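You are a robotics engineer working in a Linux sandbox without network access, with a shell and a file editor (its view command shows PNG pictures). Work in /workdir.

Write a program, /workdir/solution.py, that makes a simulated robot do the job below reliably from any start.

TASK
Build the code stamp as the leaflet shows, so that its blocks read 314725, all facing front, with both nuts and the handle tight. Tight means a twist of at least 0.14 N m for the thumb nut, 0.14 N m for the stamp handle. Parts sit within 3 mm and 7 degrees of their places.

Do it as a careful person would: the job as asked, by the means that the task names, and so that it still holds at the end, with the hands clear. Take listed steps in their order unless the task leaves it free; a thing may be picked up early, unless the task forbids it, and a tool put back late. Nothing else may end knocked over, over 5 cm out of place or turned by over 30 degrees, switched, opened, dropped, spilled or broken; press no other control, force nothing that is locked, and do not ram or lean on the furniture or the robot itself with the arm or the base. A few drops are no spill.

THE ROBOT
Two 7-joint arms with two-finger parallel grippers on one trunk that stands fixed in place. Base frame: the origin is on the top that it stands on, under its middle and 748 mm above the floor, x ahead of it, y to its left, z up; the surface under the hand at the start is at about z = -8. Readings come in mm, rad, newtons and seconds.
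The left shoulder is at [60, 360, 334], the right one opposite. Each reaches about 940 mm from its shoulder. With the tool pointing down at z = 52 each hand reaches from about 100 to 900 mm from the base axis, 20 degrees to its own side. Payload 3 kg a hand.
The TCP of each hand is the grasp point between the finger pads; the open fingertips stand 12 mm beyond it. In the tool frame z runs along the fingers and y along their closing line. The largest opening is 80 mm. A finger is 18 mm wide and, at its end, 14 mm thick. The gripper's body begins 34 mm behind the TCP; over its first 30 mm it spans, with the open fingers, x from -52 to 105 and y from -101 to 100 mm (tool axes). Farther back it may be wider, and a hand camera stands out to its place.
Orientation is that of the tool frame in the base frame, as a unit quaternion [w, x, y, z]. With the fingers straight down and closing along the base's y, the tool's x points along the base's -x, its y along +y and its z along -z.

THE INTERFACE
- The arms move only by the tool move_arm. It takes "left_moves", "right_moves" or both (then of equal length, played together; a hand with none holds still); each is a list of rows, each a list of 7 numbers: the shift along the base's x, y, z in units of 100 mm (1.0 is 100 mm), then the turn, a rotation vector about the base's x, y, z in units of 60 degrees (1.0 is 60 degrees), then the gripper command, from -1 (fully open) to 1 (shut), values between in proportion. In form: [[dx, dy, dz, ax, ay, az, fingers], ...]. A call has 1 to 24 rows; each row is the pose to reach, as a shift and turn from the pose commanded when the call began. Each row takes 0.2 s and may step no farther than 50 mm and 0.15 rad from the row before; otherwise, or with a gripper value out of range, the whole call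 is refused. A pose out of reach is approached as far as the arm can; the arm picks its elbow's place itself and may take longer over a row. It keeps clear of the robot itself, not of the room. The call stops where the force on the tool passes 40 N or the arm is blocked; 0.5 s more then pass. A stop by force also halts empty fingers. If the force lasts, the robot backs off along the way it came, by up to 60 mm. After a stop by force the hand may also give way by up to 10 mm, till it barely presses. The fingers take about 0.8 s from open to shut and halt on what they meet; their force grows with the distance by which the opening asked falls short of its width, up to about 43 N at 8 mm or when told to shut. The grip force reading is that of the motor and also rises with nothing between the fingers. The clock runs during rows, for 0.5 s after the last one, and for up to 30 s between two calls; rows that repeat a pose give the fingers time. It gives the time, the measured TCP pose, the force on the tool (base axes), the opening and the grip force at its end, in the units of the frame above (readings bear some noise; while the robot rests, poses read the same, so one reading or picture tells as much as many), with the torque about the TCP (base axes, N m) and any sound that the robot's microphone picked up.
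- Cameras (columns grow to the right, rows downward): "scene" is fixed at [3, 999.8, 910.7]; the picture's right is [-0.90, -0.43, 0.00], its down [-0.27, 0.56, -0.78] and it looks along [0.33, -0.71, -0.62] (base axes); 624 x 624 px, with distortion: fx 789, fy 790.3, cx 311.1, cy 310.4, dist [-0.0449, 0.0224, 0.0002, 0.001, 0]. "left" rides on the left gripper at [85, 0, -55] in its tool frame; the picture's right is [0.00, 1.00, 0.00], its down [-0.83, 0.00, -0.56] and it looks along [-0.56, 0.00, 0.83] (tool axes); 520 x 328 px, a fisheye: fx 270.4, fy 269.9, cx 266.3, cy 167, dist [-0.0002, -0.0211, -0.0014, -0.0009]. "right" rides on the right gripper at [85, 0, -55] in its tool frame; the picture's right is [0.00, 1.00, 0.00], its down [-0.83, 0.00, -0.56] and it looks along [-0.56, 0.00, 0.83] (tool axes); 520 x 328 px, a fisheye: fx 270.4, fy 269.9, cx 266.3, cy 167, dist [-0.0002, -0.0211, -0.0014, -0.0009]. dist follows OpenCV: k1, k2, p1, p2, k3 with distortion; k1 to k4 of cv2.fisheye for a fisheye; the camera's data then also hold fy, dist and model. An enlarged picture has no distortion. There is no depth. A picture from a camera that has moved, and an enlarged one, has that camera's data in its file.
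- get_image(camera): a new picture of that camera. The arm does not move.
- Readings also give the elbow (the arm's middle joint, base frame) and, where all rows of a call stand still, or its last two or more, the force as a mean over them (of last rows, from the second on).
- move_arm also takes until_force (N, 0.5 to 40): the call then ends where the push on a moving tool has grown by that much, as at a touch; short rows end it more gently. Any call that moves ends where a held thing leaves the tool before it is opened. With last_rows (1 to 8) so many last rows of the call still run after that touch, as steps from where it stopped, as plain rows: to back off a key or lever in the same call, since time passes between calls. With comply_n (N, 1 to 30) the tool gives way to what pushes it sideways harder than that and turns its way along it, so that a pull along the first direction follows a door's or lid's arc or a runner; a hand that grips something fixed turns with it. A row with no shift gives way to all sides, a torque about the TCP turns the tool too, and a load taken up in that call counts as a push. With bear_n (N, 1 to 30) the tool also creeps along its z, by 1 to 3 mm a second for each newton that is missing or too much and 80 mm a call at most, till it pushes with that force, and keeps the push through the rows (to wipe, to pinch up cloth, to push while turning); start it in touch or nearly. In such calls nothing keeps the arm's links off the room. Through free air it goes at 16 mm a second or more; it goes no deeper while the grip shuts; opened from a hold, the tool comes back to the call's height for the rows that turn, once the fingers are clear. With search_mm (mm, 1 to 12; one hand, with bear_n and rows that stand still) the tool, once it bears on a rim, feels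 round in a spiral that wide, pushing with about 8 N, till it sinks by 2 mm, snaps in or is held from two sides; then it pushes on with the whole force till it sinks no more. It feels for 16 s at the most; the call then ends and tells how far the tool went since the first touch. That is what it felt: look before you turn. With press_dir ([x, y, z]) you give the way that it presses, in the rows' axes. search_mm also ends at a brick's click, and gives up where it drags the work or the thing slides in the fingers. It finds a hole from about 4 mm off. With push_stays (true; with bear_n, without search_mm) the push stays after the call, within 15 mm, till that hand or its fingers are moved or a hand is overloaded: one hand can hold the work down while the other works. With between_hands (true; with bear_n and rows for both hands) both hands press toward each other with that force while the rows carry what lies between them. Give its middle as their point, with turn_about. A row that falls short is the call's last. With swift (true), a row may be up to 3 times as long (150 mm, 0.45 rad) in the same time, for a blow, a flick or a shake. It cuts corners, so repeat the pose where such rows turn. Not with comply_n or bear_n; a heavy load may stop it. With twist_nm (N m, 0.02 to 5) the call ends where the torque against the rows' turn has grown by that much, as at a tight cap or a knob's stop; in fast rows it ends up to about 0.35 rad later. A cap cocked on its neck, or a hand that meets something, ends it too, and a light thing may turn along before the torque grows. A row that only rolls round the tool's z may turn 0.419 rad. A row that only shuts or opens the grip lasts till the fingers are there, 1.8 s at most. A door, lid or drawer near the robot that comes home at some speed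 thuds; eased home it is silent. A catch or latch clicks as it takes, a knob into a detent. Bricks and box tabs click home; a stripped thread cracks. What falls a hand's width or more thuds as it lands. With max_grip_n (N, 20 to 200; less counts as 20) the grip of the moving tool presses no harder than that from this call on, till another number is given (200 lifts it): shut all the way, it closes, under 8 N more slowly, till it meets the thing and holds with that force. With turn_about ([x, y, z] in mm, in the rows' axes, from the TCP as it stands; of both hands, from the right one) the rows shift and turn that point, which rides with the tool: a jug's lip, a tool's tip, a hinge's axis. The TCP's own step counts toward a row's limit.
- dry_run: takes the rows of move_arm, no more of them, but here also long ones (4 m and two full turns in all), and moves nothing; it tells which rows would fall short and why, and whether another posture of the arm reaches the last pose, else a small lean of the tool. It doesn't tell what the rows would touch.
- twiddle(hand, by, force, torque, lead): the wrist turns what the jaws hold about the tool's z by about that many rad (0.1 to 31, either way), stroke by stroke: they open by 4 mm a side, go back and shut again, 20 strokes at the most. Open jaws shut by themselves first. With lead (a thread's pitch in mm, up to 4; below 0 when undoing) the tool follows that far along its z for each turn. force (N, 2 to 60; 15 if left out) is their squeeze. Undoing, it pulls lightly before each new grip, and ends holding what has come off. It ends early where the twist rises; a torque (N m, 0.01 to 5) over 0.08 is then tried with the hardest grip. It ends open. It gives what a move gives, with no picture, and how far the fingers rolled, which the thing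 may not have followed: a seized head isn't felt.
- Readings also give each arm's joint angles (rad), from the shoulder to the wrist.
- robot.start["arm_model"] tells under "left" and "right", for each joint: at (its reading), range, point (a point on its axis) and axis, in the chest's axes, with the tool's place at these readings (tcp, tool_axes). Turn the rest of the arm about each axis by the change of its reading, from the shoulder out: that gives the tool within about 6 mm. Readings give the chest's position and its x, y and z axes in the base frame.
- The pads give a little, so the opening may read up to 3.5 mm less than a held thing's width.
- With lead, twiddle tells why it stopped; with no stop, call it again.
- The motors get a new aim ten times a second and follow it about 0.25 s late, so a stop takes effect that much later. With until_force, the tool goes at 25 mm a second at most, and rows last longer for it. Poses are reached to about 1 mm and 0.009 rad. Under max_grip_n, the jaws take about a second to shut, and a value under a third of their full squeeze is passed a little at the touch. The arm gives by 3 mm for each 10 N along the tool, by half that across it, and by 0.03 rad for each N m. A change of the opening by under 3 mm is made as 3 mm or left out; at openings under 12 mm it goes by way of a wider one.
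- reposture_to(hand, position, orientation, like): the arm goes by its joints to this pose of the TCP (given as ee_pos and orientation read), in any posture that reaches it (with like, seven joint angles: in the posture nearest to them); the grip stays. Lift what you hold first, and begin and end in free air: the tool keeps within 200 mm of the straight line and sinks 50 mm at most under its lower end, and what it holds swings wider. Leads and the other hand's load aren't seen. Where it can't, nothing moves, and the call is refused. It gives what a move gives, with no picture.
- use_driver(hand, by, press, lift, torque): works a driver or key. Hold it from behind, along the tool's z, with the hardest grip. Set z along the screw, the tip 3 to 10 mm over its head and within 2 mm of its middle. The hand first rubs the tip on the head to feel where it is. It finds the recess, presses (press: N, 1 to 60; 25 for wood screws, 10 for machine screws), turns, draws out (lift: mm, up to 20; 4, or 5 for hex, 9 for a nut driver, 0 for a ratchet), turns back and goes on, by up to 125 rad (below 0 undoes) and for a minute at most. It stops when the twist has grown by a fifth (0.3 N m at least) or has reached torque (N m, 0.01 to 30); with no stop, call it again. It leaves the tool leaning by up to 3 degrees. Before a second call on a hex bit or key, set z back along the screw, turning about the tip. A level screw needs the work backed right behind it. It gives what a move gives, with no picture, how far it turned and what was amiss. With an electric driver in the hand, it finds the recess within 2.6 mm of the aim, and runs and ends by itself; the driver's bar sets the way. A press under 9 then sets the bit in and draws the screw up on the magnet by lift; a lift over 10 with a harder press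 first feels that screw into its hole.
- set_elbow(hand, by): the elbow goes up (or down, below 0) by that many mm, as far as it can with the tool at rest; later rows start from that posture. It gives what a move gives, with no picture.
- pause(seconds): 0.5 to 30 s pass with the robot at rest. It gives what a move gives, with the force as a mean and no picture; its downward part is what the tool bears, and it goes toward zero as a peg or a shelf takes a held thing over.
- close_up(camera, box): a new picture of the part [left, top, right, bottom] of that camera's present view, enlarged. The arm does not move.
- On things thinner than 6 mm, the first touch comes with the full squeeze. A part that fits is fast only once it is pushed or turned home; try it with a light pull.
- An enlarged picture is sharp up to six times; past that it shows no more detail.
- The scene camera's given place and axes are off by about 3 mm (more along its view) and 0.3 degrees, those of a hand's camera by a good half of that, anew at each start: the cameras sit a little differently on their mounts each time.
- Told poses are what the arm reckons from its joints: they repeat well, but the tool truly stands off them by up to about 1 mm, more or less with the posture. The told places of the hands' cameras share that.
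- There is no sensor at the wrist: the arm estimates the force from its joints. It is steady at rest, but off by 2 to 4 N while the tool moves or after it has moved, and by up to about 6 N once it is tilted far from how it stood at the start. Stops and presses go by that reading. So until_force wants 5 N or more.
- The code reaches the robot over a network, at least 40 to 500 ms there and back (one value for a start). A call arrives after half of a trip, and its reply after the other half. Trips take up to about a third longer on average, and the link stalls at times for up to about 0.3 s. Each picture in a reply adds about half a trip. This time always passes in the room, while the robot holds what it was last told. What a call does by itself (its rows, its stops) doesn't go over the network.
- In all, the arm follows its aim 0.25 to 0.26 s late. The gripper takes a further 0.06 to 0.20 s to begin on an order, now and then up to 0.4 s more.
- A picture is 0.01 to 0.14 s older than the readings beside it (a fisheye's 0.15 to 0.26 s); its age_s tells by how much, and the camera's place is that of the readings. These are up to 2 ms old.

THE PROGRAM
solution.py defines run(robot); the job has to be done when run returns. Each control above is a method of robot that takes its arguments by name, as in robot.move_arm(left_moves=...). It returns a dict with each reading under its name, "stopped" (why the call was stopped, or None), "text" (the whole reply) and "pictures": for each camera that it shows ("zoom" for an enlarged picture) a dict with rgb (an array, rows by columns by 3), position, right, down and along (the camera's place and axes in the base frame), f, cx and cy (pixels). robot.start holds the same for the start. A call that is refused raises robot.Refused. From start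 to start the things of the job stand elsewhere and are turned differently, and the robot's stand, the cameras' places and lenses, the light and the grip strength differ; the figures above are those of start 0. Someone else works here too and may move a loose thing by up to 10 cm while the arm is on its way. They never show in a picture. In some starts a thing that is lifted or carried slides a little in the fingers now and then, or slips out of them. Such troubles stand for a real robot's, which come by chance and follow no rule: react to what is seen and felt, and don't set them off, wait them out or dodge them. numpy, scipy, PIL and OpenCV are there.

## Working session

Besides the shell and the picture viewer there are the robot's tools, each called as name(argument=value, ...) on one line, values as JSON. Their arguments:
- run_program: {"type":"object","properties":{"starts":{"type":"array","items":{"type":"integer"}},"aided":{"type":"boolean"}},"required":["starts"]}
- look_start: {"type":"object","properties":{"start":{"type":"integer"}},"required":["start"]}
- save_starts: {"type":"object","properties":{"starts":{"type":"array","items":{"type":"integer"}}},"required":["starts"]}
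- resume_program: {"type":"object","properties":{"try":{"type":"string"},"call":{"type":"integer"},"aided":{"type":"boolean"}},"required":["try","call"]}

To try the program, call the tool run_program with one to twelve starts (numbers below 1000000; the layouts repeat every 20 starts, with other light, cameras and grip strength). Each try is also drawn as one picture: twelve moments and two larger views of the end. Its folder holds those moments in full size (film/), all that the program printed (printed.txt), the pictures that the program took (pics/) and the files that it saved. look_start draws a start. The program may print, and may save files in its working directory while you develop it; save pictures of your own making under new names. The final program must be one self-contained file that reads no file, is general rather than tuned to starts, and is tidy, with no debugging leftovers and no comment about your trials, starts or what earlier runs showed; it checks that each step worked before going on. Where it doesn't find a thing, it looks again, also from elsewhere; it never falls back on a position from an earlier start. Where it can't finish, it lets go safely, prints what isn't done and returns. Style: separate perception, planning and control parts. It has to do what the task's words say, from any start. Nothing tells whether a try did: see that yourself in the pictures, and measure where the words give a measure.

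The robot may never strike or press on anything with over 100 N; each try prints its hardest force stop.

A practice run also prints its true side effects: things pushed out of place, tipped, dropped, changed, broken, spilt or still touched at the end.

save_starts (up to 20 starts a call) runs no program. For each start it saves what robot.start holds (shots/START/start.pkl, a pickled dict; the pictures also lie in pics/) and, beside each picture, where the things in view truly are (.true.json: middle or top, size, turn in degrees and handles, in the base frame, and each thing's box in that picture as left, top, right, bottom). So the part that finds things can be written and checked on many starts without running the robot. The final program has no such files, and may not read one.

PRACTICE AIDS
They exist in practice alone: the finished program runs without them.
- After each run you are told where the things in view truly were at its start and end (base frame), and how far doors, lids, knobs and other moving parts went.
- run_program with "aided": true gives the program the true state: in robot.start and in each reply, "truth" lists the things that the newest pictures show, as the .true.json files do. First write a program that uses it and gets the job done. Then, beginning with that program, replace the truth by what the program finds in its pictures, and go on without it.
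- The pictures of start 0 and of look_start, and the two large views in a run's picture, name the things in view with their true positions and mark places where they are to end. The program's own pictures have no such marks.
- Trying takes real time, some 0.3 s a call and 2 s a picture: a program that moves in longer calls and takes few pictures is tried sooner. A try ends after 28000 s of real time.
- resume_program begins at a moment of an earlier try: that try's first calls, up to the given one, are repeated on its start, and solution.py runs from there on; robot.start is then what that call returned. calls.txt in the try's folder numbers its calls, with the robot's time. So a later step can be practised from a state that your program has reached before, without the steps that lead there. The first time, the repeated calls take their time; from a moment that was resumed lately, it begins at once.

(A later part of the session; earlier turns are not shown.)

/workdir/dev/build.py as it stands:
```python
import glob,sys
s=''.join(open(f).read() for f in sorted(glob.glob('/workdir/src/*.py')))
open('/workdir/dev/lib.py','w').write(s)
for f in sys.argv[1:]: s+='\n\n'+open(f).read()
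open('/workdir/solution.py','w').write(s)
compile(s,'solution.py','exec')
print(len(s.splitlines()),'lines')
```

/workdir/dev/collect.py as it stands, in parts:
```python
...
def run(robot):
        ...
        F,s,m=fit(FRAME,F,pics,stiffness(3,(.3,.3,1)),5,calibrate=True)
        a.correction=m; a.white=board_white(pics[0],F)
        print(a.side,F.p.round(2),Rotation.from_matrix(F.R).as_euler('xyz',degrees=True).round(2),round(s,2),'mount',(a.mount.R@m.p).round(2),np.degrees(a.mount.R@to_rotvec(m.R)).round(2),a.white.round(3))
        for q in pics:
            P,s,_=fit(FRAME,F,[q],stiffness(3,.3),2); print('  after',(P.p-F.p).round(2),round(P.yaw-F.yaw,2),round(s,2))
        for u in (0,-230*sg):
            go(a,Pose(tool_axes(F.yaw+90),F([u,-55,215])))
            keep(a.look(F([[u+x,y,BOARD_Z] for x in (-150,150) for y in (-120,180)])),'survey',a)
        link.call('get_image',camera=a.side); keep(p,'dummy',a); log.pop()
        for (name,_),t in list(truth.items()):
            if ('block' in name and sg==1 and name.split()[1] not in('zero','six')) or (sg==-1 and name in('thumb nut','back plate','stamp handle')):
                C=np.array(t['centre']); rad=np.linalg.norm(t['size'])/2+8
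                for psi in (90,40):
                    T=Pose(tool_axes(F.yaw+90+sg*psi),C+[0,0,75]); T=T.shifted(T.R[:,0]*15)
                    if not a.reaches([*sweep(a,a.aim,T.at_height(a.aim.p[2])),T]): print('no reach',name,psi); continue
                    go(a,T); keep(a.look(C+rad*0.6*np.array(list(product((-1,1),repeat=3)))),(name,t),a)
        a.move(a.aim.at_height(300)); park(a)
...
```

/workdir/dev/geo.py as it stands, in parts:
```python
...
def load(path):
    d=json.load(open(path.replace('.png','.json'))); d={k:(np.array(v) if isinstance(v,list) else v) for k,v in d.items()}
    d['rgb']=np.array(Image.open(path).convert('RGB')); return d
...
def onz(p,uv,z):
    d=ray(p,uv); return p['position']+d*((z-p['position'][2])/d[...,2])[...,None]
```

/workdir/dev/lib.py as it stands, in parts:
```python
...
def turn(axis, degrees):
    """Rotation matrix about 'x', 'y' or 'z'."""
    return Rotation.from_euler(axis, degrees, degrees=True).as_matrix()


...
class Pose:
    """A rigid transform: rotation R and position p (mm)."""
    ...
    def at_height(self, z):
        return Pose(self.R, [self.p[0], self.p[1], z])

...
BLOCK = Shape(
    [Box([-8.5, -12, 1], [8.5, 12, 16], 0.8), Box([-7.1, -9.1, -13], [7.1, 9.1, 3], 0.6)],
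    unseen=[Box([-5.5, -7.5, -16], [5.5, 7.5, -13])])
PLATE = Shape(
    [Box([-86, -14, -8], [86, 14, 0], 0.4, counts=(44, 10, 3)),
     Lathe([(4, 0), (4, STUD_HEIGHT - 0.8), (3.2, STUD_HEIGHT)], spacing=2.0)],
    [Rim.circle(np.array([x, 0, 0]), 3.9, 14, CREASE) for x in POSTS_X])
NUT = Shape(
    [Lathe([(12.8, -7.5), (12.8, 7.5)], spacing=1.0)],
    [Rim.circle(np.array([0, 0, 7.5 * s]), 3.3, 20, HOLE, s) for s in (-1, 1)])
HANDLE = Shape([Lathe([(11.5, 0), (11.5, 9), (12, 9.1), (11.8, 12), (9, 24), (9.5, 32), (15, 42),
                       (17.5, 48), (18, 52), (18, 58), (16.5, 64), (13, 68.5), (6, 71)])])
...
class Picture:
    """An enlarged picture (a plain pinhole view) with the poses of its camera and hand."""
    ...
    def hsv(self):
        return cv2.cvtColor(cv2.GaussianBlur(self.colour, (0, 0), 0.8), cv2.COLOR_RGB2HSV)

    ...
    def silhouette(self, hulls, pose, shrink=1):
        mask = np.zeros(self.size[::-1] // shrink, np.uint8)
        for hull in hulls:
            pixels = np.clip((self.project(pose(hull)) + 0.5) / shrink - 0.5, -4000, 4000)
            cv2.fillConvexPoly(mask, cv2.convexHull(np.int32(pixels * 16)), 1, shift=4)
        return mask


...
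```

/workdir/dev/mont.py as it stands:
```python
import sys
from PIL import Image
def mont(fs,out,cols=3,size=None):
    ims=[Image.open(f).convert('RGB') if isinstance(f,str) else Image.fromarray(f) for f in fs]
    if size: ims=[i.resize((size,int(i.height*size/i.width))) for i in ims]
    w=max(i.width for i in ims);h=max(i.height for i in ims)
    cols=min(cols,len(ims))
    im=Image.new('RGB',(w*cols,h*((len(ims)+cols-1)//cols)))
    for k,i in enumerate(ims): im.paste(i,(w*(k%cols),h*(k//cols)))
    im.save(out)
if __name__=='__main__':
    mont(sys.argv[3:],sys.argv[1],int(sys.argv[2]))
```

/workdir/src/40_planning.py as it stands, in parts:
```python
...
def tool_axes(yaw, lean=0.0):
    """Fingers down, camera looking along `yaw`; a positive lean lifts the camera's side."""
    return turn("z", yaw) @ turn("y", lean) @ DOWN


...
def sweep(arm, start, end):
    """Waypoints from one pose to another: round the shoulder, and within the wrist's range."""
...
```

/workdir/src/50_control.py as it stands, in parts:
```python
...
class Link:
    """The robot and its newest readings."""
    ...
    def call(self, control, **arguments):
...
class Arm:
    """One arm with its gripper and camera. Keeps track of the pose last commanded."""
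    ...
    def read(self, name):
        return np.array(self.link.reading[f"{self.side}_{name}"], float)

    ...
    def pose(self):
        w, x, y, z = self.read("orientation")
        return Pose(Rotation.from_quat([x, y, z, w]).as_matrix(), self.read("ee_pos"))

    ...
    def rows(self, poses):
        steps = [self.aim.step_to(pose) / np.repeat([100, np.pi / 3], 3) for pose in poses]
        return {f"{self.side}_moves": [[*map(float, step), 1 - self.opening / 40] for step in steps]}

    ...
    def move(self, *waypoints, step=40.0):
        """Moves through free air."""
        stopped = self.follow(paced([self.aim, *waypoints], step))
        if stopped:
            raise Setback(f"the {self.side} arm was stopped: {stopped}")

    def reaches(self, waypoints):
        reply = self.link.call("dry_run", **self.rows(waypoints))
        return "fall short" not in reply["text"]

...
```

View /workdir/start0/pics/000_scene.png

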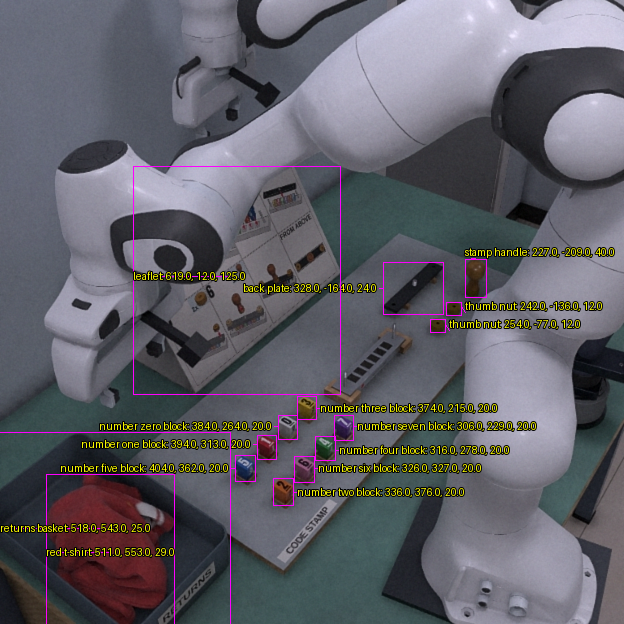

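```bash
cd /workdir && python3 -c "
import json
for s in (1,5):
  for t in json.load(open(f'shots/{s}/pics/000_scene.true.json'))['things']: print(t)
" | cut -c1-260; python3 -c "
import pickle,sys
sys.path.insert(0,'dev')
from mont import mont
log,tr,F=pickle.load(open('runs/009_start5/log.pkl','rb'))
print([ (l['tag'] if isinstance(l['tag'],str) else l['tag'][0],l['side']) for l in log])
mont([l['rgb'] for l in log],'/tmp/m.png',7,260)
"
```

```text
{'name': 'number one block', 'centre': [402.0, 236.0, 28.0], 'size': [17.0, 24.0, 32.0], 'yaw': -99.0, 'tilt': 0, 'foot_top_z': [12.0, 44.0], 'box': [258, 410, 279, 435]}
{'name': 'number two block', 'centre': [341.0, 297.0, 28.0], 'size': [17.0, 24.0, 32.0], 'yaw': -99.0, 'tilt': 0, 'foot_top_z': [12.0, 44.0], 'box': [282, 454, 303, 479]}
{'name': 'number three block', 'centre': [385.0, 137.0, 28.0], 'size': [17.0, 24.0, 32.0], 'yaw': -99.0, 'tilt': 0, 'foot_top_z': [12.0, 44.0], 'box': [295, 367, 314, 391]}
{'name': 'number four block', 'centre': [324.0, 198.0, 28.0], 'size': [17.0, 24.0, 32.0], 'yaw': -99.0, 'tilt': 0, 'foot_top_z': [12.0, 44.0], 'box': [318, 406, 339, 431]}
{'name': 'number five block', 'centre': [410.0, 285.0, 28.0], 'size': [17.0, 24.0, 32.0], 'yaw': -99.0, 'tilt': 0, 'foot_top_z': [12.0, 44.0], 'box': [239, 433, 260, 459]}
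{'name': 'number seven block', 'centre': [316.0, 149.0, 28.0], 'size': [17.0, 24.0, 32.0], 'yaw': -99.0, 'tilt': 0, 'foot_top_z': [12.0, 44.0], 'box': [335, 384, 355, 408]}
{'name': 'back plate', 'centre': [352.0, -242.0, 31.0], 'size': [172.0, 28.0, 19.0], 'yaw': -99.0, 'tilt': 0, 'foot_top_z': [22.0, 41.0], 'box': [368, 220, 422, 275]}
{'name': 'thumb nut', 'centre': [275.0, -159.0, 19.0], 'size': [26.0, 26.0, 15.0], 'yaw': -99.0, 'tilt': 0, 'foot_top_z': [12.0, 27.0], 'box': [417, 278, 433, 292]}
{'name': 'thumb nut', 'centre': [265.0, -218.0, 19.0], 'size': [26.0, 26.0, 15.0], 'yaw': -99.0, 'tilt': 0, 'foot_top_z': [12.0, 27.0], 'box': [431, 260, 446, 273]}
{'name': 'stamp handle', 'centre': [301.0, -305.0, 28.0], 'size': [36.0, 36.0, 71.0], 'yaw': 3.0, 'tilt': 84, 'foot_top_z': [-1.0, 57.0], 'box': [422, 216, 443, 250]}
{'name': 'leaflet', 'centre': [636.0, -57.0, 132.0], 'size': [420.0, 193.0, 265.0], 'yaw': -99.0, 'tilt': 0, 'foot_top_z': [0.0, 265.0], 'box': [94, 132, 318, 373]}
{'name': 'red t-shirt', 'centre': [510.0, 480.0, 36.0], 'corners': [[402.0, 503.0, 11.0], [536.0, 380.0, 15.0], [633.0, 449.0, 6.0], [430.0, 562.0, 9.0]], 'top_z': 116.0, 'own_corners': [[444.0, 497.0, 5.0], [503.0, 481.0, 5.0], [529.0, 385.0, 7.0], [464.0, 55
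{'name': 'number zero block', 'centre': [393.0, 187.0, 28.0], 'size': [17.0, 24.0, 32.0], 'yaw': -99.0, 'tilt': 0, 'foot_top_z': [12.0, 44.0], 'box': [277, 388, 297, 412]}
{'name': 'returns basket', 'centre': [517.0, 470.0, 32.0], 'size': [180.0, 300.0, 65.0], 'yaw': -99.0, 'tilt': 0, 'foot_top_z': [0.0, 65.0], 'box': [-5, 424, 246, 627]}
{'name': 'number six block', 'centre': [333.0, 248.0, 28.0], 'size': [17.0, 24.0, 32.0], 'yaw': -99.0, 'tilt': 0, 'foot_top_z': [12.0, 44.0], 'box': [301, 429, 322, 454]}
{'name': 'stamp kit board', 'centre': [370.0, -12.0, 14.0], 'size': [780.0, 300.0, 28.0], 'yaw': -99.0, 'tilt': 0, 'foot_top_z': [0.0, 28.0], 'box': [125, 194, 512, 552]}
{'name': 'number one block', 'centre': [303.0, 259.0, 27.0], 'size': [17.0, 24.0, 32.0], 'yaw': -79.0, 'tilt': 0, 'foot_top_z': [11.0, 43.0], 'box': [243, 252, 259, 269]}
{'name': 'number two block', 'centre': [225.0, 295.0, 27.0], 'size': [17.0, 24.0, 32.0], 'yaw': -79.0, 'tilt': 0, 'foot_top_z': [11.0, 43.0], 'box': [200, 261, 215, 278]}
{'name': 'number three block', 'centre': [322.0, 161.0, 27.0], 'size': [17.0, 24.0, 32.0], 'yaw': -79.0, 'tilt': 0, 'foot_top_z': [11.0, 43.0], 'box': [281, 284, 296, 301]}
{'name': 'number four block', 'centre': [244.0, 197.0, 27.0], 'size': [17.0, 24.0, 32.0], 'yaw': -79.0, 'tilt': 0, 'foot_top_z': [11.0, 43.0], 'box': [237, 294, 253, 310]}
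{'name': 'number five block', 'centre': [311.0, 291.0, 27.0], 'size': [17.0, 24.0, 32.0], 'yaw': 96.0, 'tilt': 0, 'foot_top_z': [11.0, 43.0], 'box': [237, 238, 252, 255]}
{'name': 'number seven block', 'centre': [253.0, 148.0, 27.0], 'size': [17.0, 24.0, 32.0], 'yaw': -79.0, 'tilt': 0, 'foot_top_z': [11.0, 43.0], 'box': [256, 310, 272, 327]}
{'name': 'back plate', 'centre': [423.0, -207.0, 31.0], 'size': [172.0, 28.0, 19.0], 'yaw': -79.0, 'tilt': 0, 'foot_top_z': [21.0, 40.0], 'box': [412, 376, 497, 450]}
{'name': 'thumb nut', 'centre': [321.0, -155.0, 19.0], 'size': [26.0, 26.0, 15.0], 'yaw': -79.0, 'tilt': 0, 'foot_top_z': [11.0, 26.0], 'box': [386, 417, 400, 432]}
{'name': 'thumb nut', 'centre': [332.0, -214.0, 19.0], 'size': [26.0, 26.0, 15.0], 'yaw': -79.0, 'tilt': 0, 'foot_top_z': [11.0, 26.0], 'box': [411, 440, 426, 455]}
{'name': 'stamp handle', 'centre': [346.0, -287.0, 47.0], 'size': [36.0, 36.0, 71.0], 'yaw': -79.0, 'tilt': 0, 'foot_top_z': [11.0, 82.0], 'box': [443, 465, 470, 488]}
{'name': 'leaflet', 'centre': [614.0, 108.0, 132.0], 'size': [420.0, 193.0, 265.0], 'yaw': -79.0, 'tilt': 0, 'foot_top_z': [-1.0, 265.0], 'box': [309, 80, 538, 333]}
{'name': 'number zero block', 'centre': [313.0, 210.0, 27.0], 'size': [17.0, 24.0, 32.0], 'yaw': -79.0, 'tilt': 0, 'foot_top_z': [11.0, 43.0], 'box': [262, 268, 277, 285]}
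[('over', 'right'), ('cal', 'right'), ('cal', 'right'), ('cal', 'right'), ('cal', 'right'), ('survey', 'right'), ('survey', 'right'), ('number one block', 'right'), ('number one block', 'right'), ('number two block', 'right'), ('number three block', 'right'), ('number three block', 'right'), ('number four block', 'right'), ('number four block', 'right'), ('number five block', 'right'), ('number five block', 'right'), ('number seven block', 'right'), ('number seven block', 'right'), ('cal', 'left'), ('cal', 'left'), ('cal', 'left'), ('cal', 'left'), ('survey', 'left'), ('survey', 'left'), ('back plate', 'left'), ('back plate', 'left'), ('thumb nut', 'left'), ('thumb nut', 'left'), ('thumb nut', 'left'), ('thumb nut', 'left'), ('stamp handle', 'left'), ('stamp handle', 'left')]
```

View /tmp/m.png

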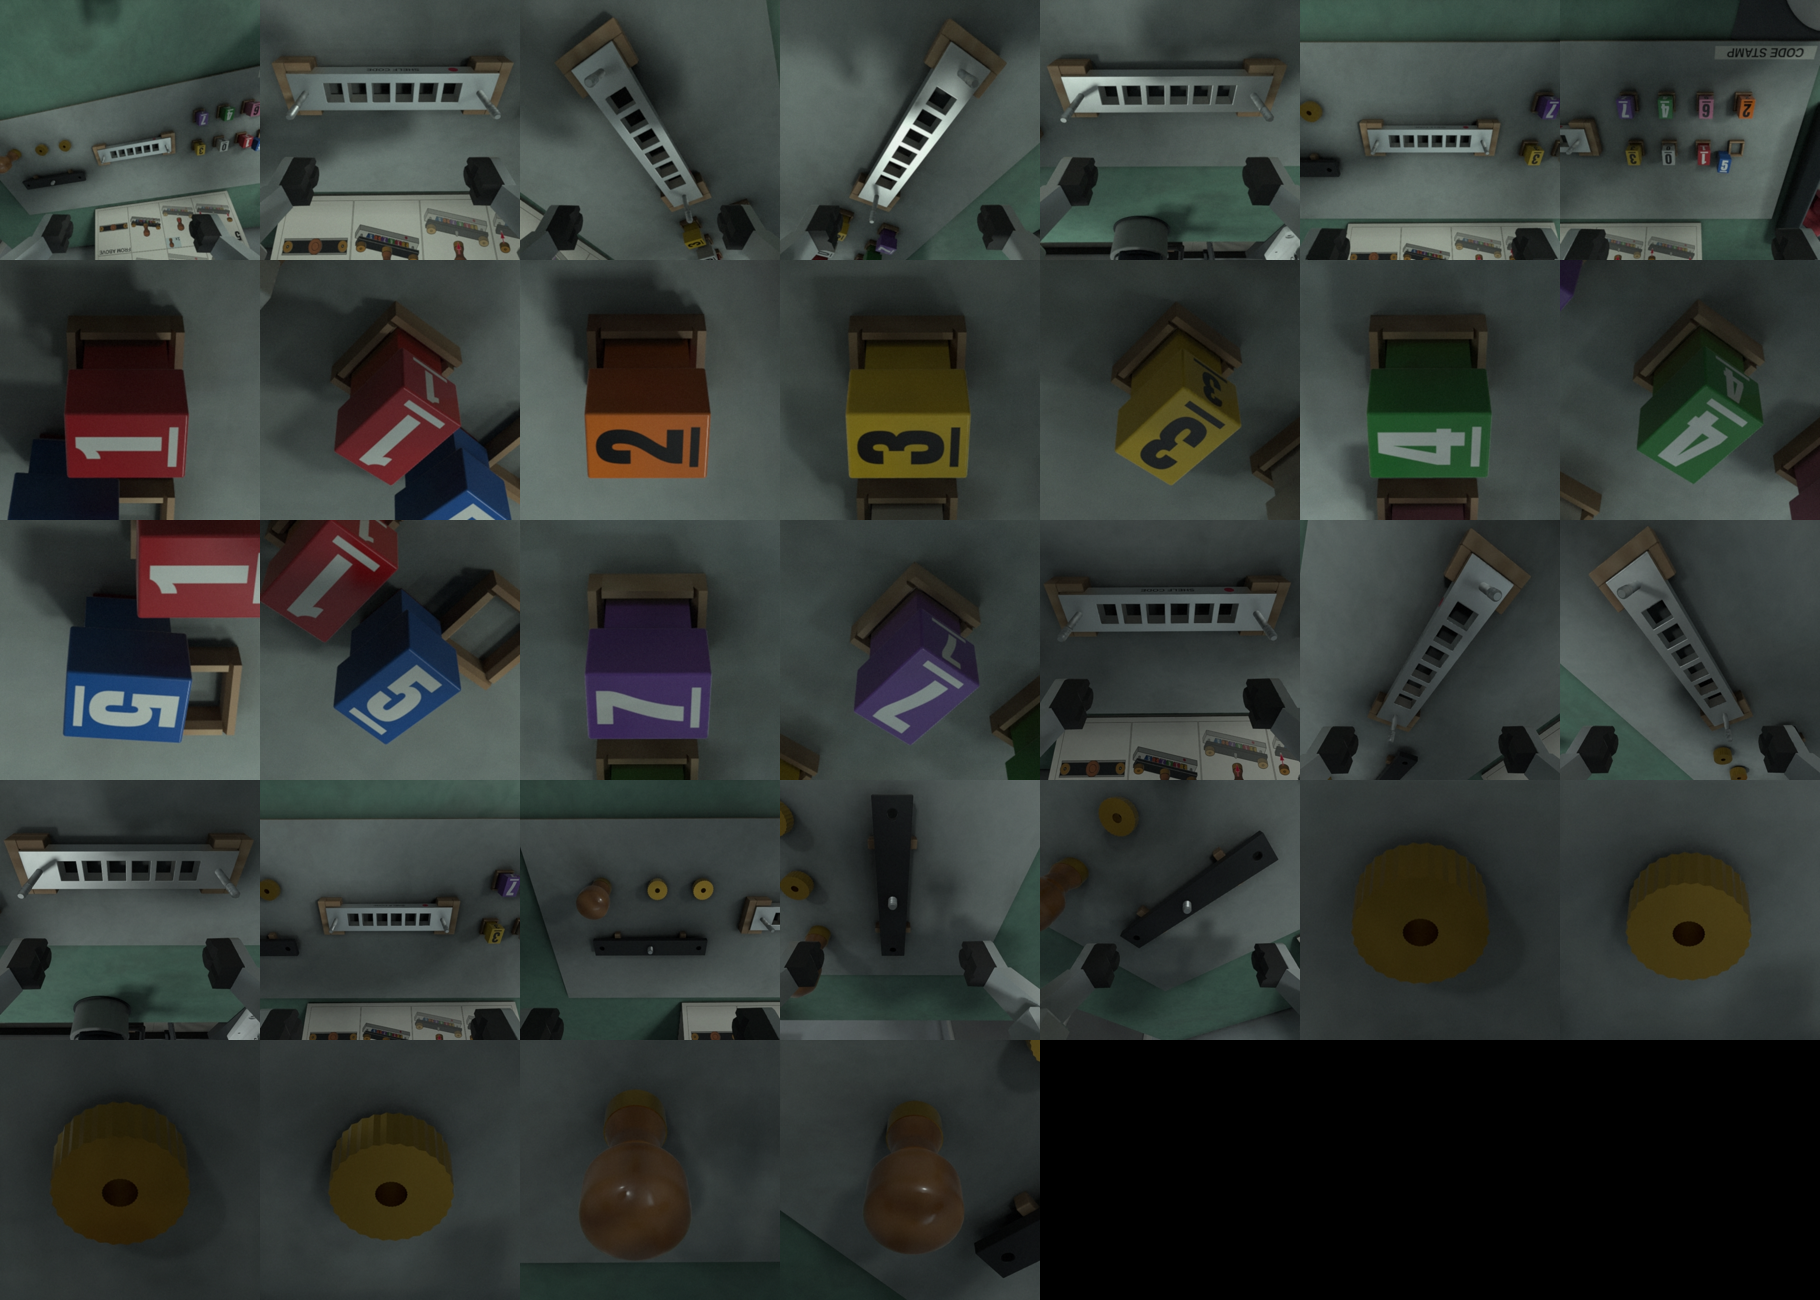

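```bash
cd /workdir && cat runs/009_start1/printed.txt | tail -12 | cut -c1-250; tail -5 runs/009_start1/calls.txt | cut -c1-600; echo; cat runs/009_start2/printed.txt | tail -12| cut -c1-250; tail -4 runs/009_start2/calls.txt | cut -c1-600; grep -l frame shots/*/pics/*.true.json | wc -l; grep -h -o '"name": "[a-z -]*frame[a-z ]*"' shots/*/pics/*.true.json | sort | uniq -c; python3 -c "
import pickle
d=pickle.load(open('shots/1/start.pkl','rb'))
print(d['arm_model']['left'])"
```

```text
no reach stamp handle 40
Traceback (most recent call last):
  File "solution.py", line 735, in run
    a.move(a.aim.at_height(300)); park(a)
    ~~~~~~^^^^^^^^^^^^^^^^^^^^^^
  File "solution.py", line 674, in move
    raise Setback(f"the {self.side} arm was stopped: {stopped}")
<run_path>.Setback: the left arm was stopped: fell short
120 178.1 s pause
121 178.4 s close_up
122 178.9 s dry_run
123 179.2 s dry_run
124 181.3 s move_arm

  File "<frozen runpy>", line 88, in _run_code
  File "solution.py", line 725, in run
    go(a,Pose(tool_axes(F.yaw+90),F([u,-55,215])))
    ~~^^^^^^^^^^^^^^^^^^^^^^^^^^^^^^^^^^^^^^^^^^^^
  File "solution.py", line 706, in go
    z=max(a.aim.p[2],T.p[2]); a.move(a.aim.at_height(z),*sweep(a,a.aim.at_height(z),T.at_height(z)),T)
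                              ~~~~~~^^^^^^^^^^^^^^^^^^^^^^^^^^^^^^^^^^^^^^^^^^^^^^^^^^^^^^^^^^^^^^^^^^
  File "solution.py", line 674, in move
    raise Setback(f"the {self.side} arm was stopped: {stopped}")
<run_path>.Setback: the left arm was stopped: fell short
91 150.1 s move_arm
92 151.4 s pause
93 151.7 s close_up
94 154.1 s move_arm
36
     36 "name": "stamp frame"
{'at': [0.08221, -0.09146, 0.06528, 2.30855, 0.00471, 0.92485, 0.14067], 'range': [[-2.86234, 2.86234], [-1.72788, 1.72788], [-2.86234, 2.86234], [0.10472, 3.03687], [-2.86234, 2.86234], [-0.57596, 3.12414], [-3.64774, 2.07694]], 'point': [[60.0, 360.0, 0.0], [60.0, 360.0, 0.0], [31.2, 362.4, 314.7], [112.5, 350.3, 322.2], [465.0, 299.0, 156.8], [465.0, 299.0, 156.8], [552.1, 286.6, 49.7]], 'axis': [[0.0, 0.0, -1.0], [0.0821, 0.9966, 0.0], [0.091, -0.0075, -0.9958], [0.1467, 0.9892, 0.006], [-0.7901, 0.1136, 0.6024], [0.1439, 0.9896, 0.0022], [0.0002, -0.0023, 1.0]], 'slides': [False, False, False, False, False, False, False], 'tcp': [552.0, 286.8, -50.3], 'tool_axes': [[-1.0, 0.0038, 0.0003], [0.0038, 1.0, 0.0023], [-0.0002, 0.0023, -1.0]]}
```

```bash
cd /workdir && cat > dev/reach.py <<'E'
import re
def run(robot):
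    link=Link(robot); L,R=Arm(link,'left'),Arm(link,'right')
    def go(a,T):
        z=max(a.aim.p[2],T.p[2]); a.move(a.aim.at_height(z),*sweep(a,a.aim.at_height(z),T.at_height(z)),T)
    def test(a,T):
        t=link.call('dry_run',**a.rows([*sweep(a,a.aim,T.at_height(a.aim.p[2])),T]))['text']
        if 'fall short' not in t: return '.'
        seen.add(re.sub(r'[-\d.]+','#',t)[:260])
        return 'O' if 'other arm' in t else 'B' if 'body' in t else 'J' if 'joint' in t else 'R'
    seen=set()
    for az in (37,75):
        go(R,Pose(tool_axes(-az+20),R.shoulder*[1,1,0]+turn('z',-az)@[400,0,0]+[0,0,380]))
        print('park',R.pose.p.round(),R.read('elbow'))
        go(L,Pose(tool_axes(0),[350,0,200]))
        for z,psi in ((60,-90),(230,-90),(230,0),(100,0)):
            print('z',z,'psi',psi)
            for x in (150,225,300,375):
                print(x,''.join(test(L,Pose(tool_axes(psi),[x,y,z])) for y in (-100,-175,-250,-325)))
        go(L,Pose(tool_axes(0),[400,250,300]))
    for s in seen: print(s)
    link.call('get_image',camera='scene')
E
python3 dev/build.py dev/reach.py; python3 - <<'E'
import sys; sys.path.insert(0,'/workdir/dev')
from mont import mont
mont([f'/workdir/shots/{i}/pics/000_scene.png' for i in range(20)],'/tmp/m.png',5,380)
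E
```

```text
720 lines
```

run_program(starts=[1])

```text
start 1: the program ran to its end; ended at 58 s after 135 calls; force stops 0; side effects: none; picture: runs/010_start1/film.png
truly, at the start (base frame, mm): number one block middle [402.0, 236.0, 28.0], turned -99.0 degrees; number two block middle [341.0, 297.0, 28.0], turned -99.0 degrees; number three block middle [385.0, 137.0, 28.0], turned -99.0 degrees; number four block middle [324.0, 198.0, 28.0], turned -99.0 degrees; number five block middle [410.0, 285.0, 28.0], turned -99.0 degrees; number seven block middle [316.0, 149.0, 28.0], turned -99.0 degrees; back plate middle [352.0, -242.0, 31.0], turned -99.0 degrees; thumb nut middle [275.0, -159.0, 19.0], turned -99.0 degrees; thumb nut middle [265.0, -218.0, 19.0], turned -99.0 degrees; stamp handle middle [301.0, -305.0, 28.0], turned 3.0 degrees; leaflet middle [636.0, -57.0, 132.0], turned -99.0 degrees; red t-shirt middle [510.0, 480.0, 36.0], its own corners (two of the hem, then the upper outer ends) [[444.0, 497.0, 5.0], [503.0, 481.0, 5.0], [529.0, 385.0, 7.0], [464.0, 551.0, 5.0]], the middle of its top edge [607.0, 440.0, 5.0], 19% lying open; number zero block middle [393.0, 187.0, 28.0], turned -99.0 degrees; returns basket middle [517.0, 470.0, 32.0], turned -99.0 degrees; number six block middle [333.0, 248.0, 28.0], turned -99.0 degrees; stamp kit board middle [370.0, -12.0, 14.0], turned -99.0 degrees
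truly, at the end (base frame, mm): number one block middle [402.0, 236.0, 28.0], turned -99.0 degrees; number two block middle [341.0, 297.0, 28.0], turned -99.0 degrees; number three block middle [385.0, 137.0, 28.0], turned -99.0 degrees; number four block middle [324.0, 198.0, 28.0], turned -99.0 degrees; number five block middle [410.0, 285.0, 28.0], turned -99.0 degrees; number seven block middle [316.0, 149.0, 28.0], turned -99.0 degrees; back plate middle [352.0, -242.0, 31.0], turned -99.0 degrees; thumb nut middle [275.0, -159.0, 19.0], turned -99.0 degrees; thumb nut middle [265.0, -218.0, 19.0], turned -99.0 degrees; stamp handle middle [301.0, -305.0, 28.0], turned 3.0 degrees; number zero block middle [393.0, 187.0, 28.0], turned -99.0 degrees; number six block middle [333.0, 248.0, 28.0], turned -99.0 degrees; red t-shirt middle [510.0, 480.0, 36.0], its own corners (two of the hem, then the upper outer ends) [[444.0, 497.0, 5.0], [503.0, 481.0, 5.0], [529.0, 385.0, 7.0], [464.0, 551.0, 5.0]], the middle of its top edge [607.0, 440.0, 5.0], 19% lying open; returns basket middle [517.0, 470.0, 32.0], turned -99.0 degrees; stamp frame middle [341.0, -7.0, 40.0], turned -99.0 degrees; stamp kit board middle [370.0, -12.0, 14.0], turned -99.0 degrees
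park [ 379. -601.  380.] [ -40.2 -375.1  645. ]
z 60 psi -90
150 ..OO
225 ...O
300 ....
375 ....
z 230 psi -90
150 ..OO
225 ..OO
300 ....
375 ....
z 230 psi 0
150 ..OO
225 ...O
300 ....
375 ....
z 100 psi 0
150 ..OO
225 ...O
300 ....
375 ....
park [ 163. -746.  380.] [ -78.  -333.1  629. ]
z 60 psi -90
150 ..OO
225 ..OO
300 ....
375 ....
z 230 psi -90
150 ..OO
225 ..OO
300 ....
375 ....
z 230 psi 0
150 .OOO
225 ..OO
300 ....
375 ....
z 100 psi 0
150 .OOO
225 ...O
300 ....
375 ....
left hand would fall short: row # (row #: the arm would meet the other arm; short by # mm and # rad; no clear posture reaches the last pose from here; it does with the tool turned by [#, #, #] rad about the base axes)
left hand would fall short: row #, #, # (row #: the arm would meet the other arm; short by # mm and # rad; no clear posture reaches the last pose from here; it does with the tool turned by [#, #, #] rad about the base axes)
left hand would fall short: row #, # (row #: the arm would meet the other arm; short by # mm and # rad; no clear posture reaches the last pose from here; it does with the tool turned by [#, #, #] rad about the base axes)
left hand would fall short: row #, # (row #: the arm would meet the other arm; short by # mm and # rad; no clear posture reaches the last pose from here)
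left hand would fall short: row # (row #: the arm would meet the other arm; short by # mm and # rad; another posture of the arm reaches the last pose)
left hand would fall short: row #, #, # (row #: the arm would meet the other arm; short by # mm and # rad; no clear posture reaches the last pose from here)
```

View /tmp/m.png

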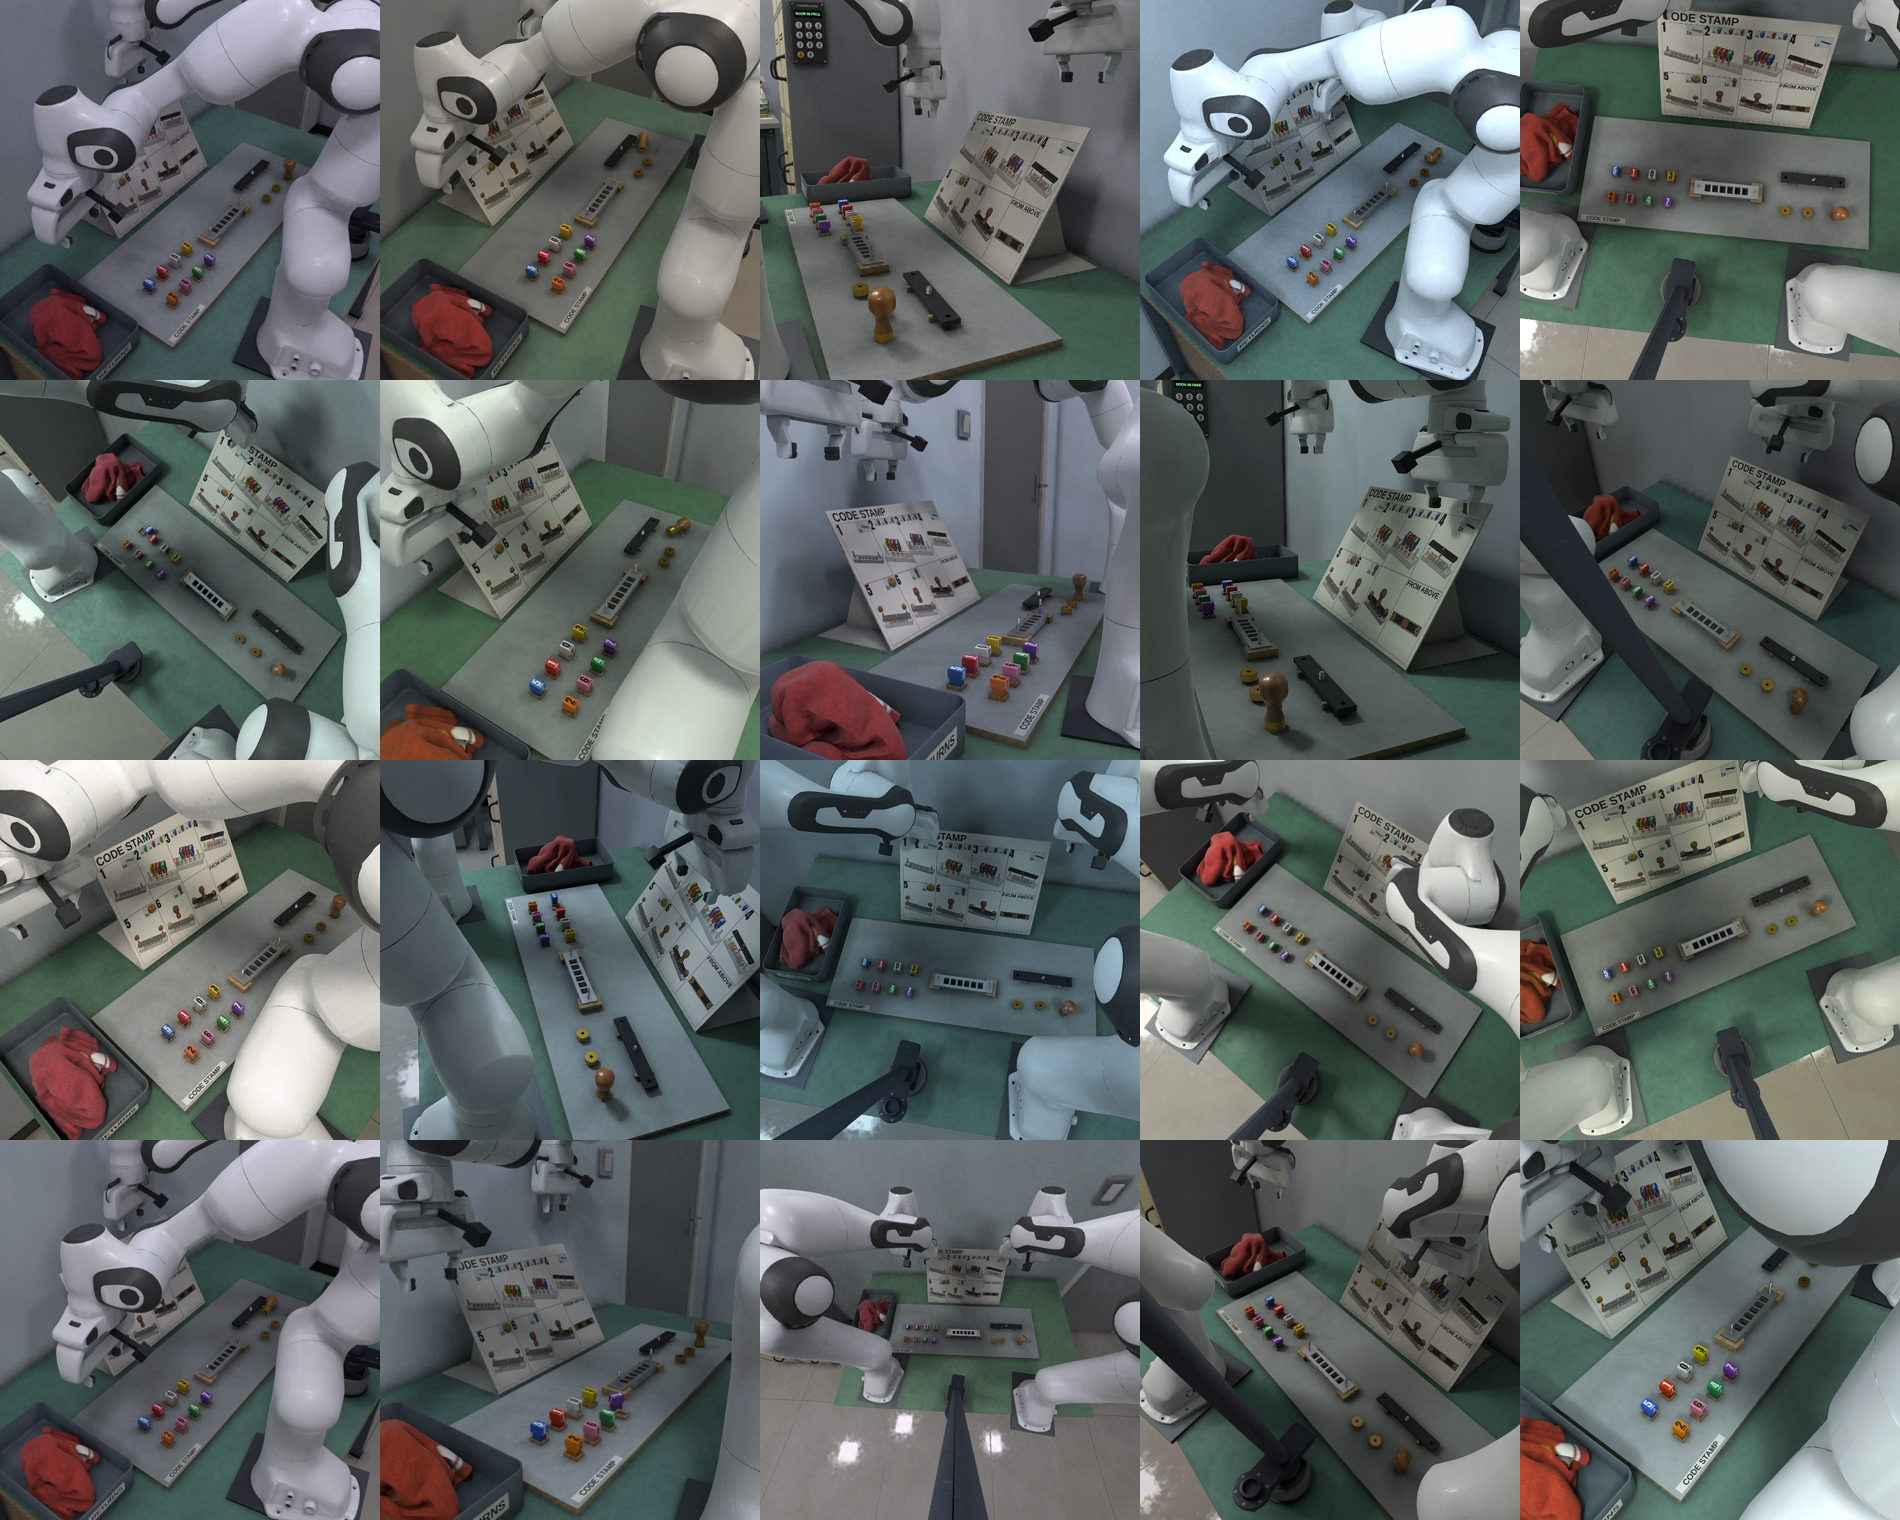

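```bash
cd /workdir && cat dev/geo.py | head -40; python3 - <<'E'
import json,numpy as np
# layout of fixed things relative to the frame
for s in range(20):
    T={}
    for c in('scene','left','right'):
        for t in json.load(open(f'shots/{s}/pics/000_{c}.true.json'))['things']: T[t['name']]=t
    b=T['stamp kit board']; a=np.radians(b['yaw']); R=np.array([[np.cos(a),-np.sin(a)],[np.sin(a),np.cos(a)]]); o=np.array(b['centre'][:2])-R@[0,30]
    def loc(n): return (np.round((np.array(T[n]['centre'][:2])-o)@R).astype(int).tolist(), int(T[n]['yaw']-b['yaw'])) if n in T else None
    print(s,o.round(),b['yaw'],b['foot_top_z'][0],'frame',loc('stamp frame'),'leaf',loc('leaflet'),'basket',loc('returns basket'),'plate',loc('back plate'),'handle',loc('stamp handle'),T.get('stamp handle',{}).get('tilt'))
E
python3 dev/mont.py /tmp/m.png 2 shots/4/pics/000_scene.png shots/13/pics/000_scene.png; cat shots/4/pics/000_scene.json; cat shots/13/pics/000_scene.json
```

```text
import numpy as np, cv2, pickle, json
from PIL import Image
def load(path):
    d=json.load(open(path.replace('.png','.json'))); d={k:(np.array(v) if isinstance(v,list) else v) for k,v in d.items()}
    d['rgb']=np.array(Image.open(path).convert('RGB')); return d
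def axes(p):
    M=np.stack([p['right'],p['down'],p['along']],1); U,_,V=np.linalg.svd(M); return U@V
def proj(p,X):
    c=(np.asarray(X,float)-p['position'])@axes(p)
    x,y,z=c[...,0],c[...,1],c[...,2]
    m=p.get('model')
    if m=='fisheye':
        r=np.hypot(x,y); t=np.arctan2(r,z); k=p['dist']
        s=t*(1+k[0]*t**2+k[1]*t**4+k[2]*t**6+k[3]*t**8)/np.maximum(r,1e-9); a,b=x*s,y*s
    else:
        a,b=x/z,y/z
        if m=='radial':
            k=p['dist']; r2=a*a+b*b; s=1+k[0]*r2+k[1]*r2**2+k[4]*r2**3
            a,b=a*s+2*k[2]*a*b+k[3]*(r2+2*a*a), b*s+k[2]*(r2+2*b*b)+2*k[3]*a*b
    return np.stack([p['f']*a+p['cx'],p.get('fy',p['f'])*b+p['cy']],-1)
def ray(p,uv):
    uv=np.asarray(uv,float)
    d=np.stack([(uv[...,0]-p['cx'])/p['f'],(uv[...,1]-p['cy'])/p['f'],np.ones(uv.shape[:-1])],-1)
    return d@axes(p).T
def tri(obs):
    A=np.zeros((3,3));b=np.zeros(3)
    for p,uv in obs:
        d=ray(p,uv);d/=np.linalg.norm(d);M=np.eye(3)-np.outer(d,d);A+=M;b+=M@p['position']
    return np.linalg.solve(A,b)
def onz(p,uv,z):
    d=ray(p,uv); return p['position']+d*((z-p['position'][2])/d[...,2])[...,None]
{"position": [68.3, -61.9, 1024.9], "right": [0.1805, -0.9836, 0.0], "down": [-0.9633, -0.1768, -0.2021], "along": [0.1988, 0.0365, -0.9794], "f": 626.1, "cx": 311.1, "cy": 310.4, "fy": 627.1, "dist": [-0.0449, 0.0224, 0.0002, 0.001, 0], "model": "radial", "age_s": 0.027}{"position": [62.5, -61.5, 998.9], "right": [0.509, -0.8607, 0.0], "down": [-0.8101, -0.4791, -0.338], "along": [0.291, 0.1721, -0.9411], "f": 580.4, "cx": 311.1, "cy": 310.4, "fy": 581.3, "dist": [-0.0449, 0.0224, 0.0002, 0.001, 0], "model": "radial", "age_s": 0.025}Traceback (most recent call last):
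  File "<stdin>", line 7, in <module>
KeyError: 'stamp kit board'
```

View /tmp/m.png

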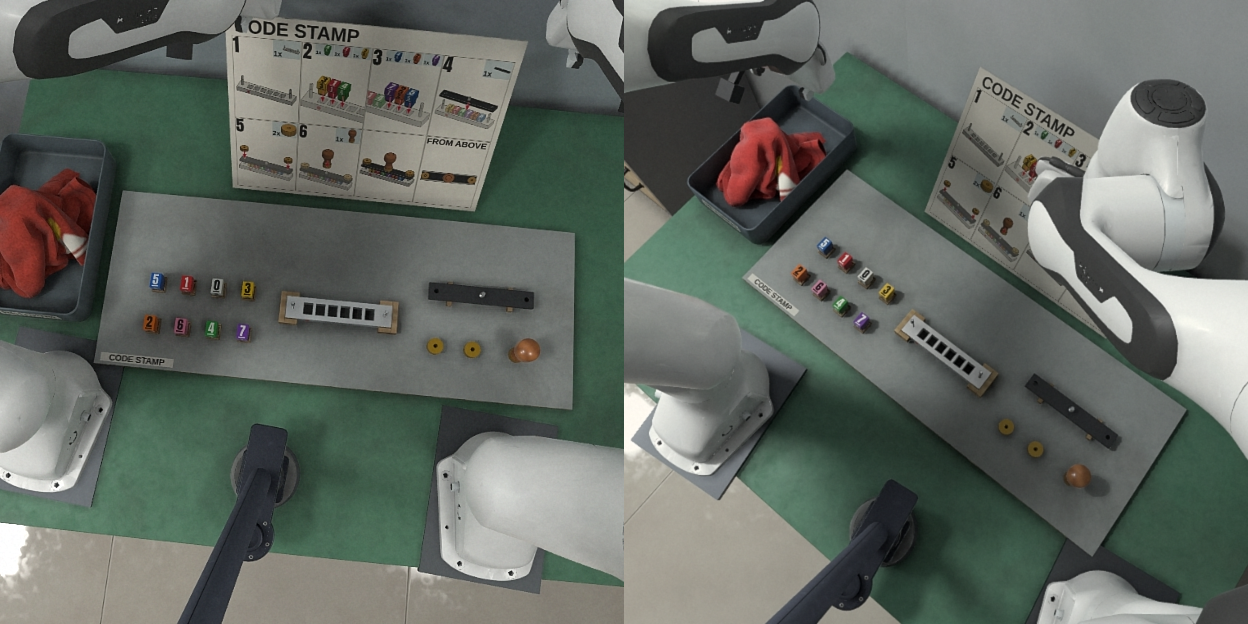

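```bash
cd /workdir && python3 - <<'E'
import json,numpy as np,sys
sys.path.insert(0,'dev')
from geo import *
p=load('shots/4/pics/000_scene.png'); print(onz(p,np.array([[262,476],[230,476],[296,476],[262,445]]),10).round(), onz(p,np.array([[268,425]]),100).round())
for s in range(20):
    T={}
    for c in('scene','left','right'):
        for t in json.load(open(f'shots/{s}/pics/000_{c}.true.json'))['things']: T[t['name']]=t
    if 'stamp frame' in T: b=T['stamp frame']; d=0
    else: b=T['stamp kit board']; d=30
    a=np.radians(b['yaw']); R=np.array([[np.cos(a),-np.sin(a)],[np.sin(a),np.cos(a)]]); o=np.array(b['centre'][:2])-R@[0,d]
    def loc(n): return (*np.round((np.array(T[n]['centre'][:2])-o)@R).astype(int).tolist(), int(T[n]['yaw']-b['yaw'])) if n in T else None
    print(s,o.round(),b['yaw'],'board',loc('stamp kit board'),'leaf',loc('leaflet'),'basket',loc('returns basket'),'plate',loc('back plate'),'handle',loc('stamp handle'),T.get('stamp handle',{}).get('tilt'))
E
cat > dev/data.py <<'E'
import pickle,sys,numpy as np
sys.path.insert(0,'/workdir/dev')
from lib import *
from mont import mont
def topic(l):
    return Picture(dict(rgb=l['rgb'],f=l['f'],cx=l['c'][0],cy=l['c'][1]),Pose(*l['cam']),Pose(*l['tool']),l['gap'],l['white'])
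def loadlog(path):
    log,tr,F=pickle.load(open(path,'rb'))
    return log,tr,Pose(*F)
E
python3 - <<'E'
import sys; sys.path.insert(0,'/workdir/dev')
from data import *
log,tr,F=loadlog('/workdir/runs/009_start5/log.pkl')
for l in log:
    if isinstance(l['tag'],str): continue
    n,t=l['tag']; p=topic(l); sh=BLOCK if 'block' in n else NUT if 'nut' in n else PLATE if 'plate' in n else HANDLE
    P=Pose(turn('z',t['yaw']),np.array(t['centre'])-sh.middle)
    m=cv2.erode(p.silhouette(sh.hulls,P),np.ones((25,25),np.uint8))>0
    h=p.hsv[m]; h[:,0]=(h[:,0]+60)%360-60; k=h[:,1]>0.35
    if 'plate' in n:k[:]=True
    print(n[:14].ljust(14),*[np.percentile(h[k,i],[5,50,95]).round(2 if i==1 else 0) for i in range(3)],'bg',np.median(p.hsv[~m],0)[1:].round(2))
E
```

```text
[[ -1.   4.  10.]
 [-10.  53.  10.]
 [  9. -49.  10.]
 [ 46.  13.  10.]] [[ 77.   3. 100.]]
number one blo [-4. -1.  9.] [0.61 0.72 0.78] [ 25.  43. 108.] bg [2.000e-02 5.579e+01]
number one blo [-5. -3. 10.] [0.52 0.64 0.75] [ 32.  67. 108.] bg [2.000e-02 5.985e+01]
number two blo [15. 18. 22.] [0.61 0.78 0.83] [ 28.  50. 148.] bg [1.000e-02 8.276e+01]
number three b [39. 43. 44.] [0.58 0.79 0.83] [ 34.  62. 115.] bg [2.000e-02 5.563e+01]
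number three b [41. 42. 44.] [0.52 0.68 0.77] [ 42.  58. 111.] bg [2.00e-02 5.02e+01]
number four bl [ 84. 122. 129.] [0.42 0.51 0.58] [25. 34. 76.] bg [3.000e-02 6.142e+01]
number four bl [ 78. 126. 130.] [0.36 0.43 0.54] [24. 39. 75.] bg [3.000e-02 5.235e+01]
number five bl [ -3. 218. 245.] [0.39 0.62 0.76] [ 25.  33. 120.] bg [2.0000e-02 1.0534e+02]
number five bl [217. 219. 228.] [0.42 0.59 0.69] [20. 51. 98.] bg [2.000e-02 7.939e+01]
number seven b [268. 272. 278.] [0.45 0.5  0.53] [39. 50. 86.] bg [3.000e-02 6.436e+01]
number seven b [265. 268. 285.] [0.38 0.43 0.48] [38. 48. 88.] bg [4.000e-02 5.871e+01]
back plate     [ 19. 242. 278.] [0.03 0.06 0.1 ] [14. 18. 26.] bg [2.000e-02 5.749e+01]
back plate     [113. 236. 263.] [0.03 0.07 0.11] [17. 22. 28.] bg [3.00e-02 5.01e+01]
thumb nut      [27. 39. 40.] [0.65 0.79 0.93] [24. 49. 54.] bg [1.000e-02 4.757e+01]
thumb nut      [28. 39. 40.] [0.62 0.73 0.93] [28. 67. 75.] bg [1.000e-02 5.924e+01]
thumb nut      [28. 37. 40.] [0.64 0.82 0.93] [25. 50. 54.] bg [1.000e-02 4.463e+01]
thumb nut      [27. 39. 40.] [0.62 0.75 0.93] [26. 60. 68.] bg [1.00e-02 5.17e+01]
stamp handle   [21. 23. 26.] [0.45 0.58 0.69] [45. 58. 67.] bg [2.000e-02 4.907e+01]
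stamp handle   [21. 24. 26.] [0.48 0.59 0.68] [42. 53. 64.] bg [2.000e-02 4.649e+01]Traceback (most recent call last):
  File "<stdin>", line 10, in <module>
KeyError: 'stamp kit board'
```

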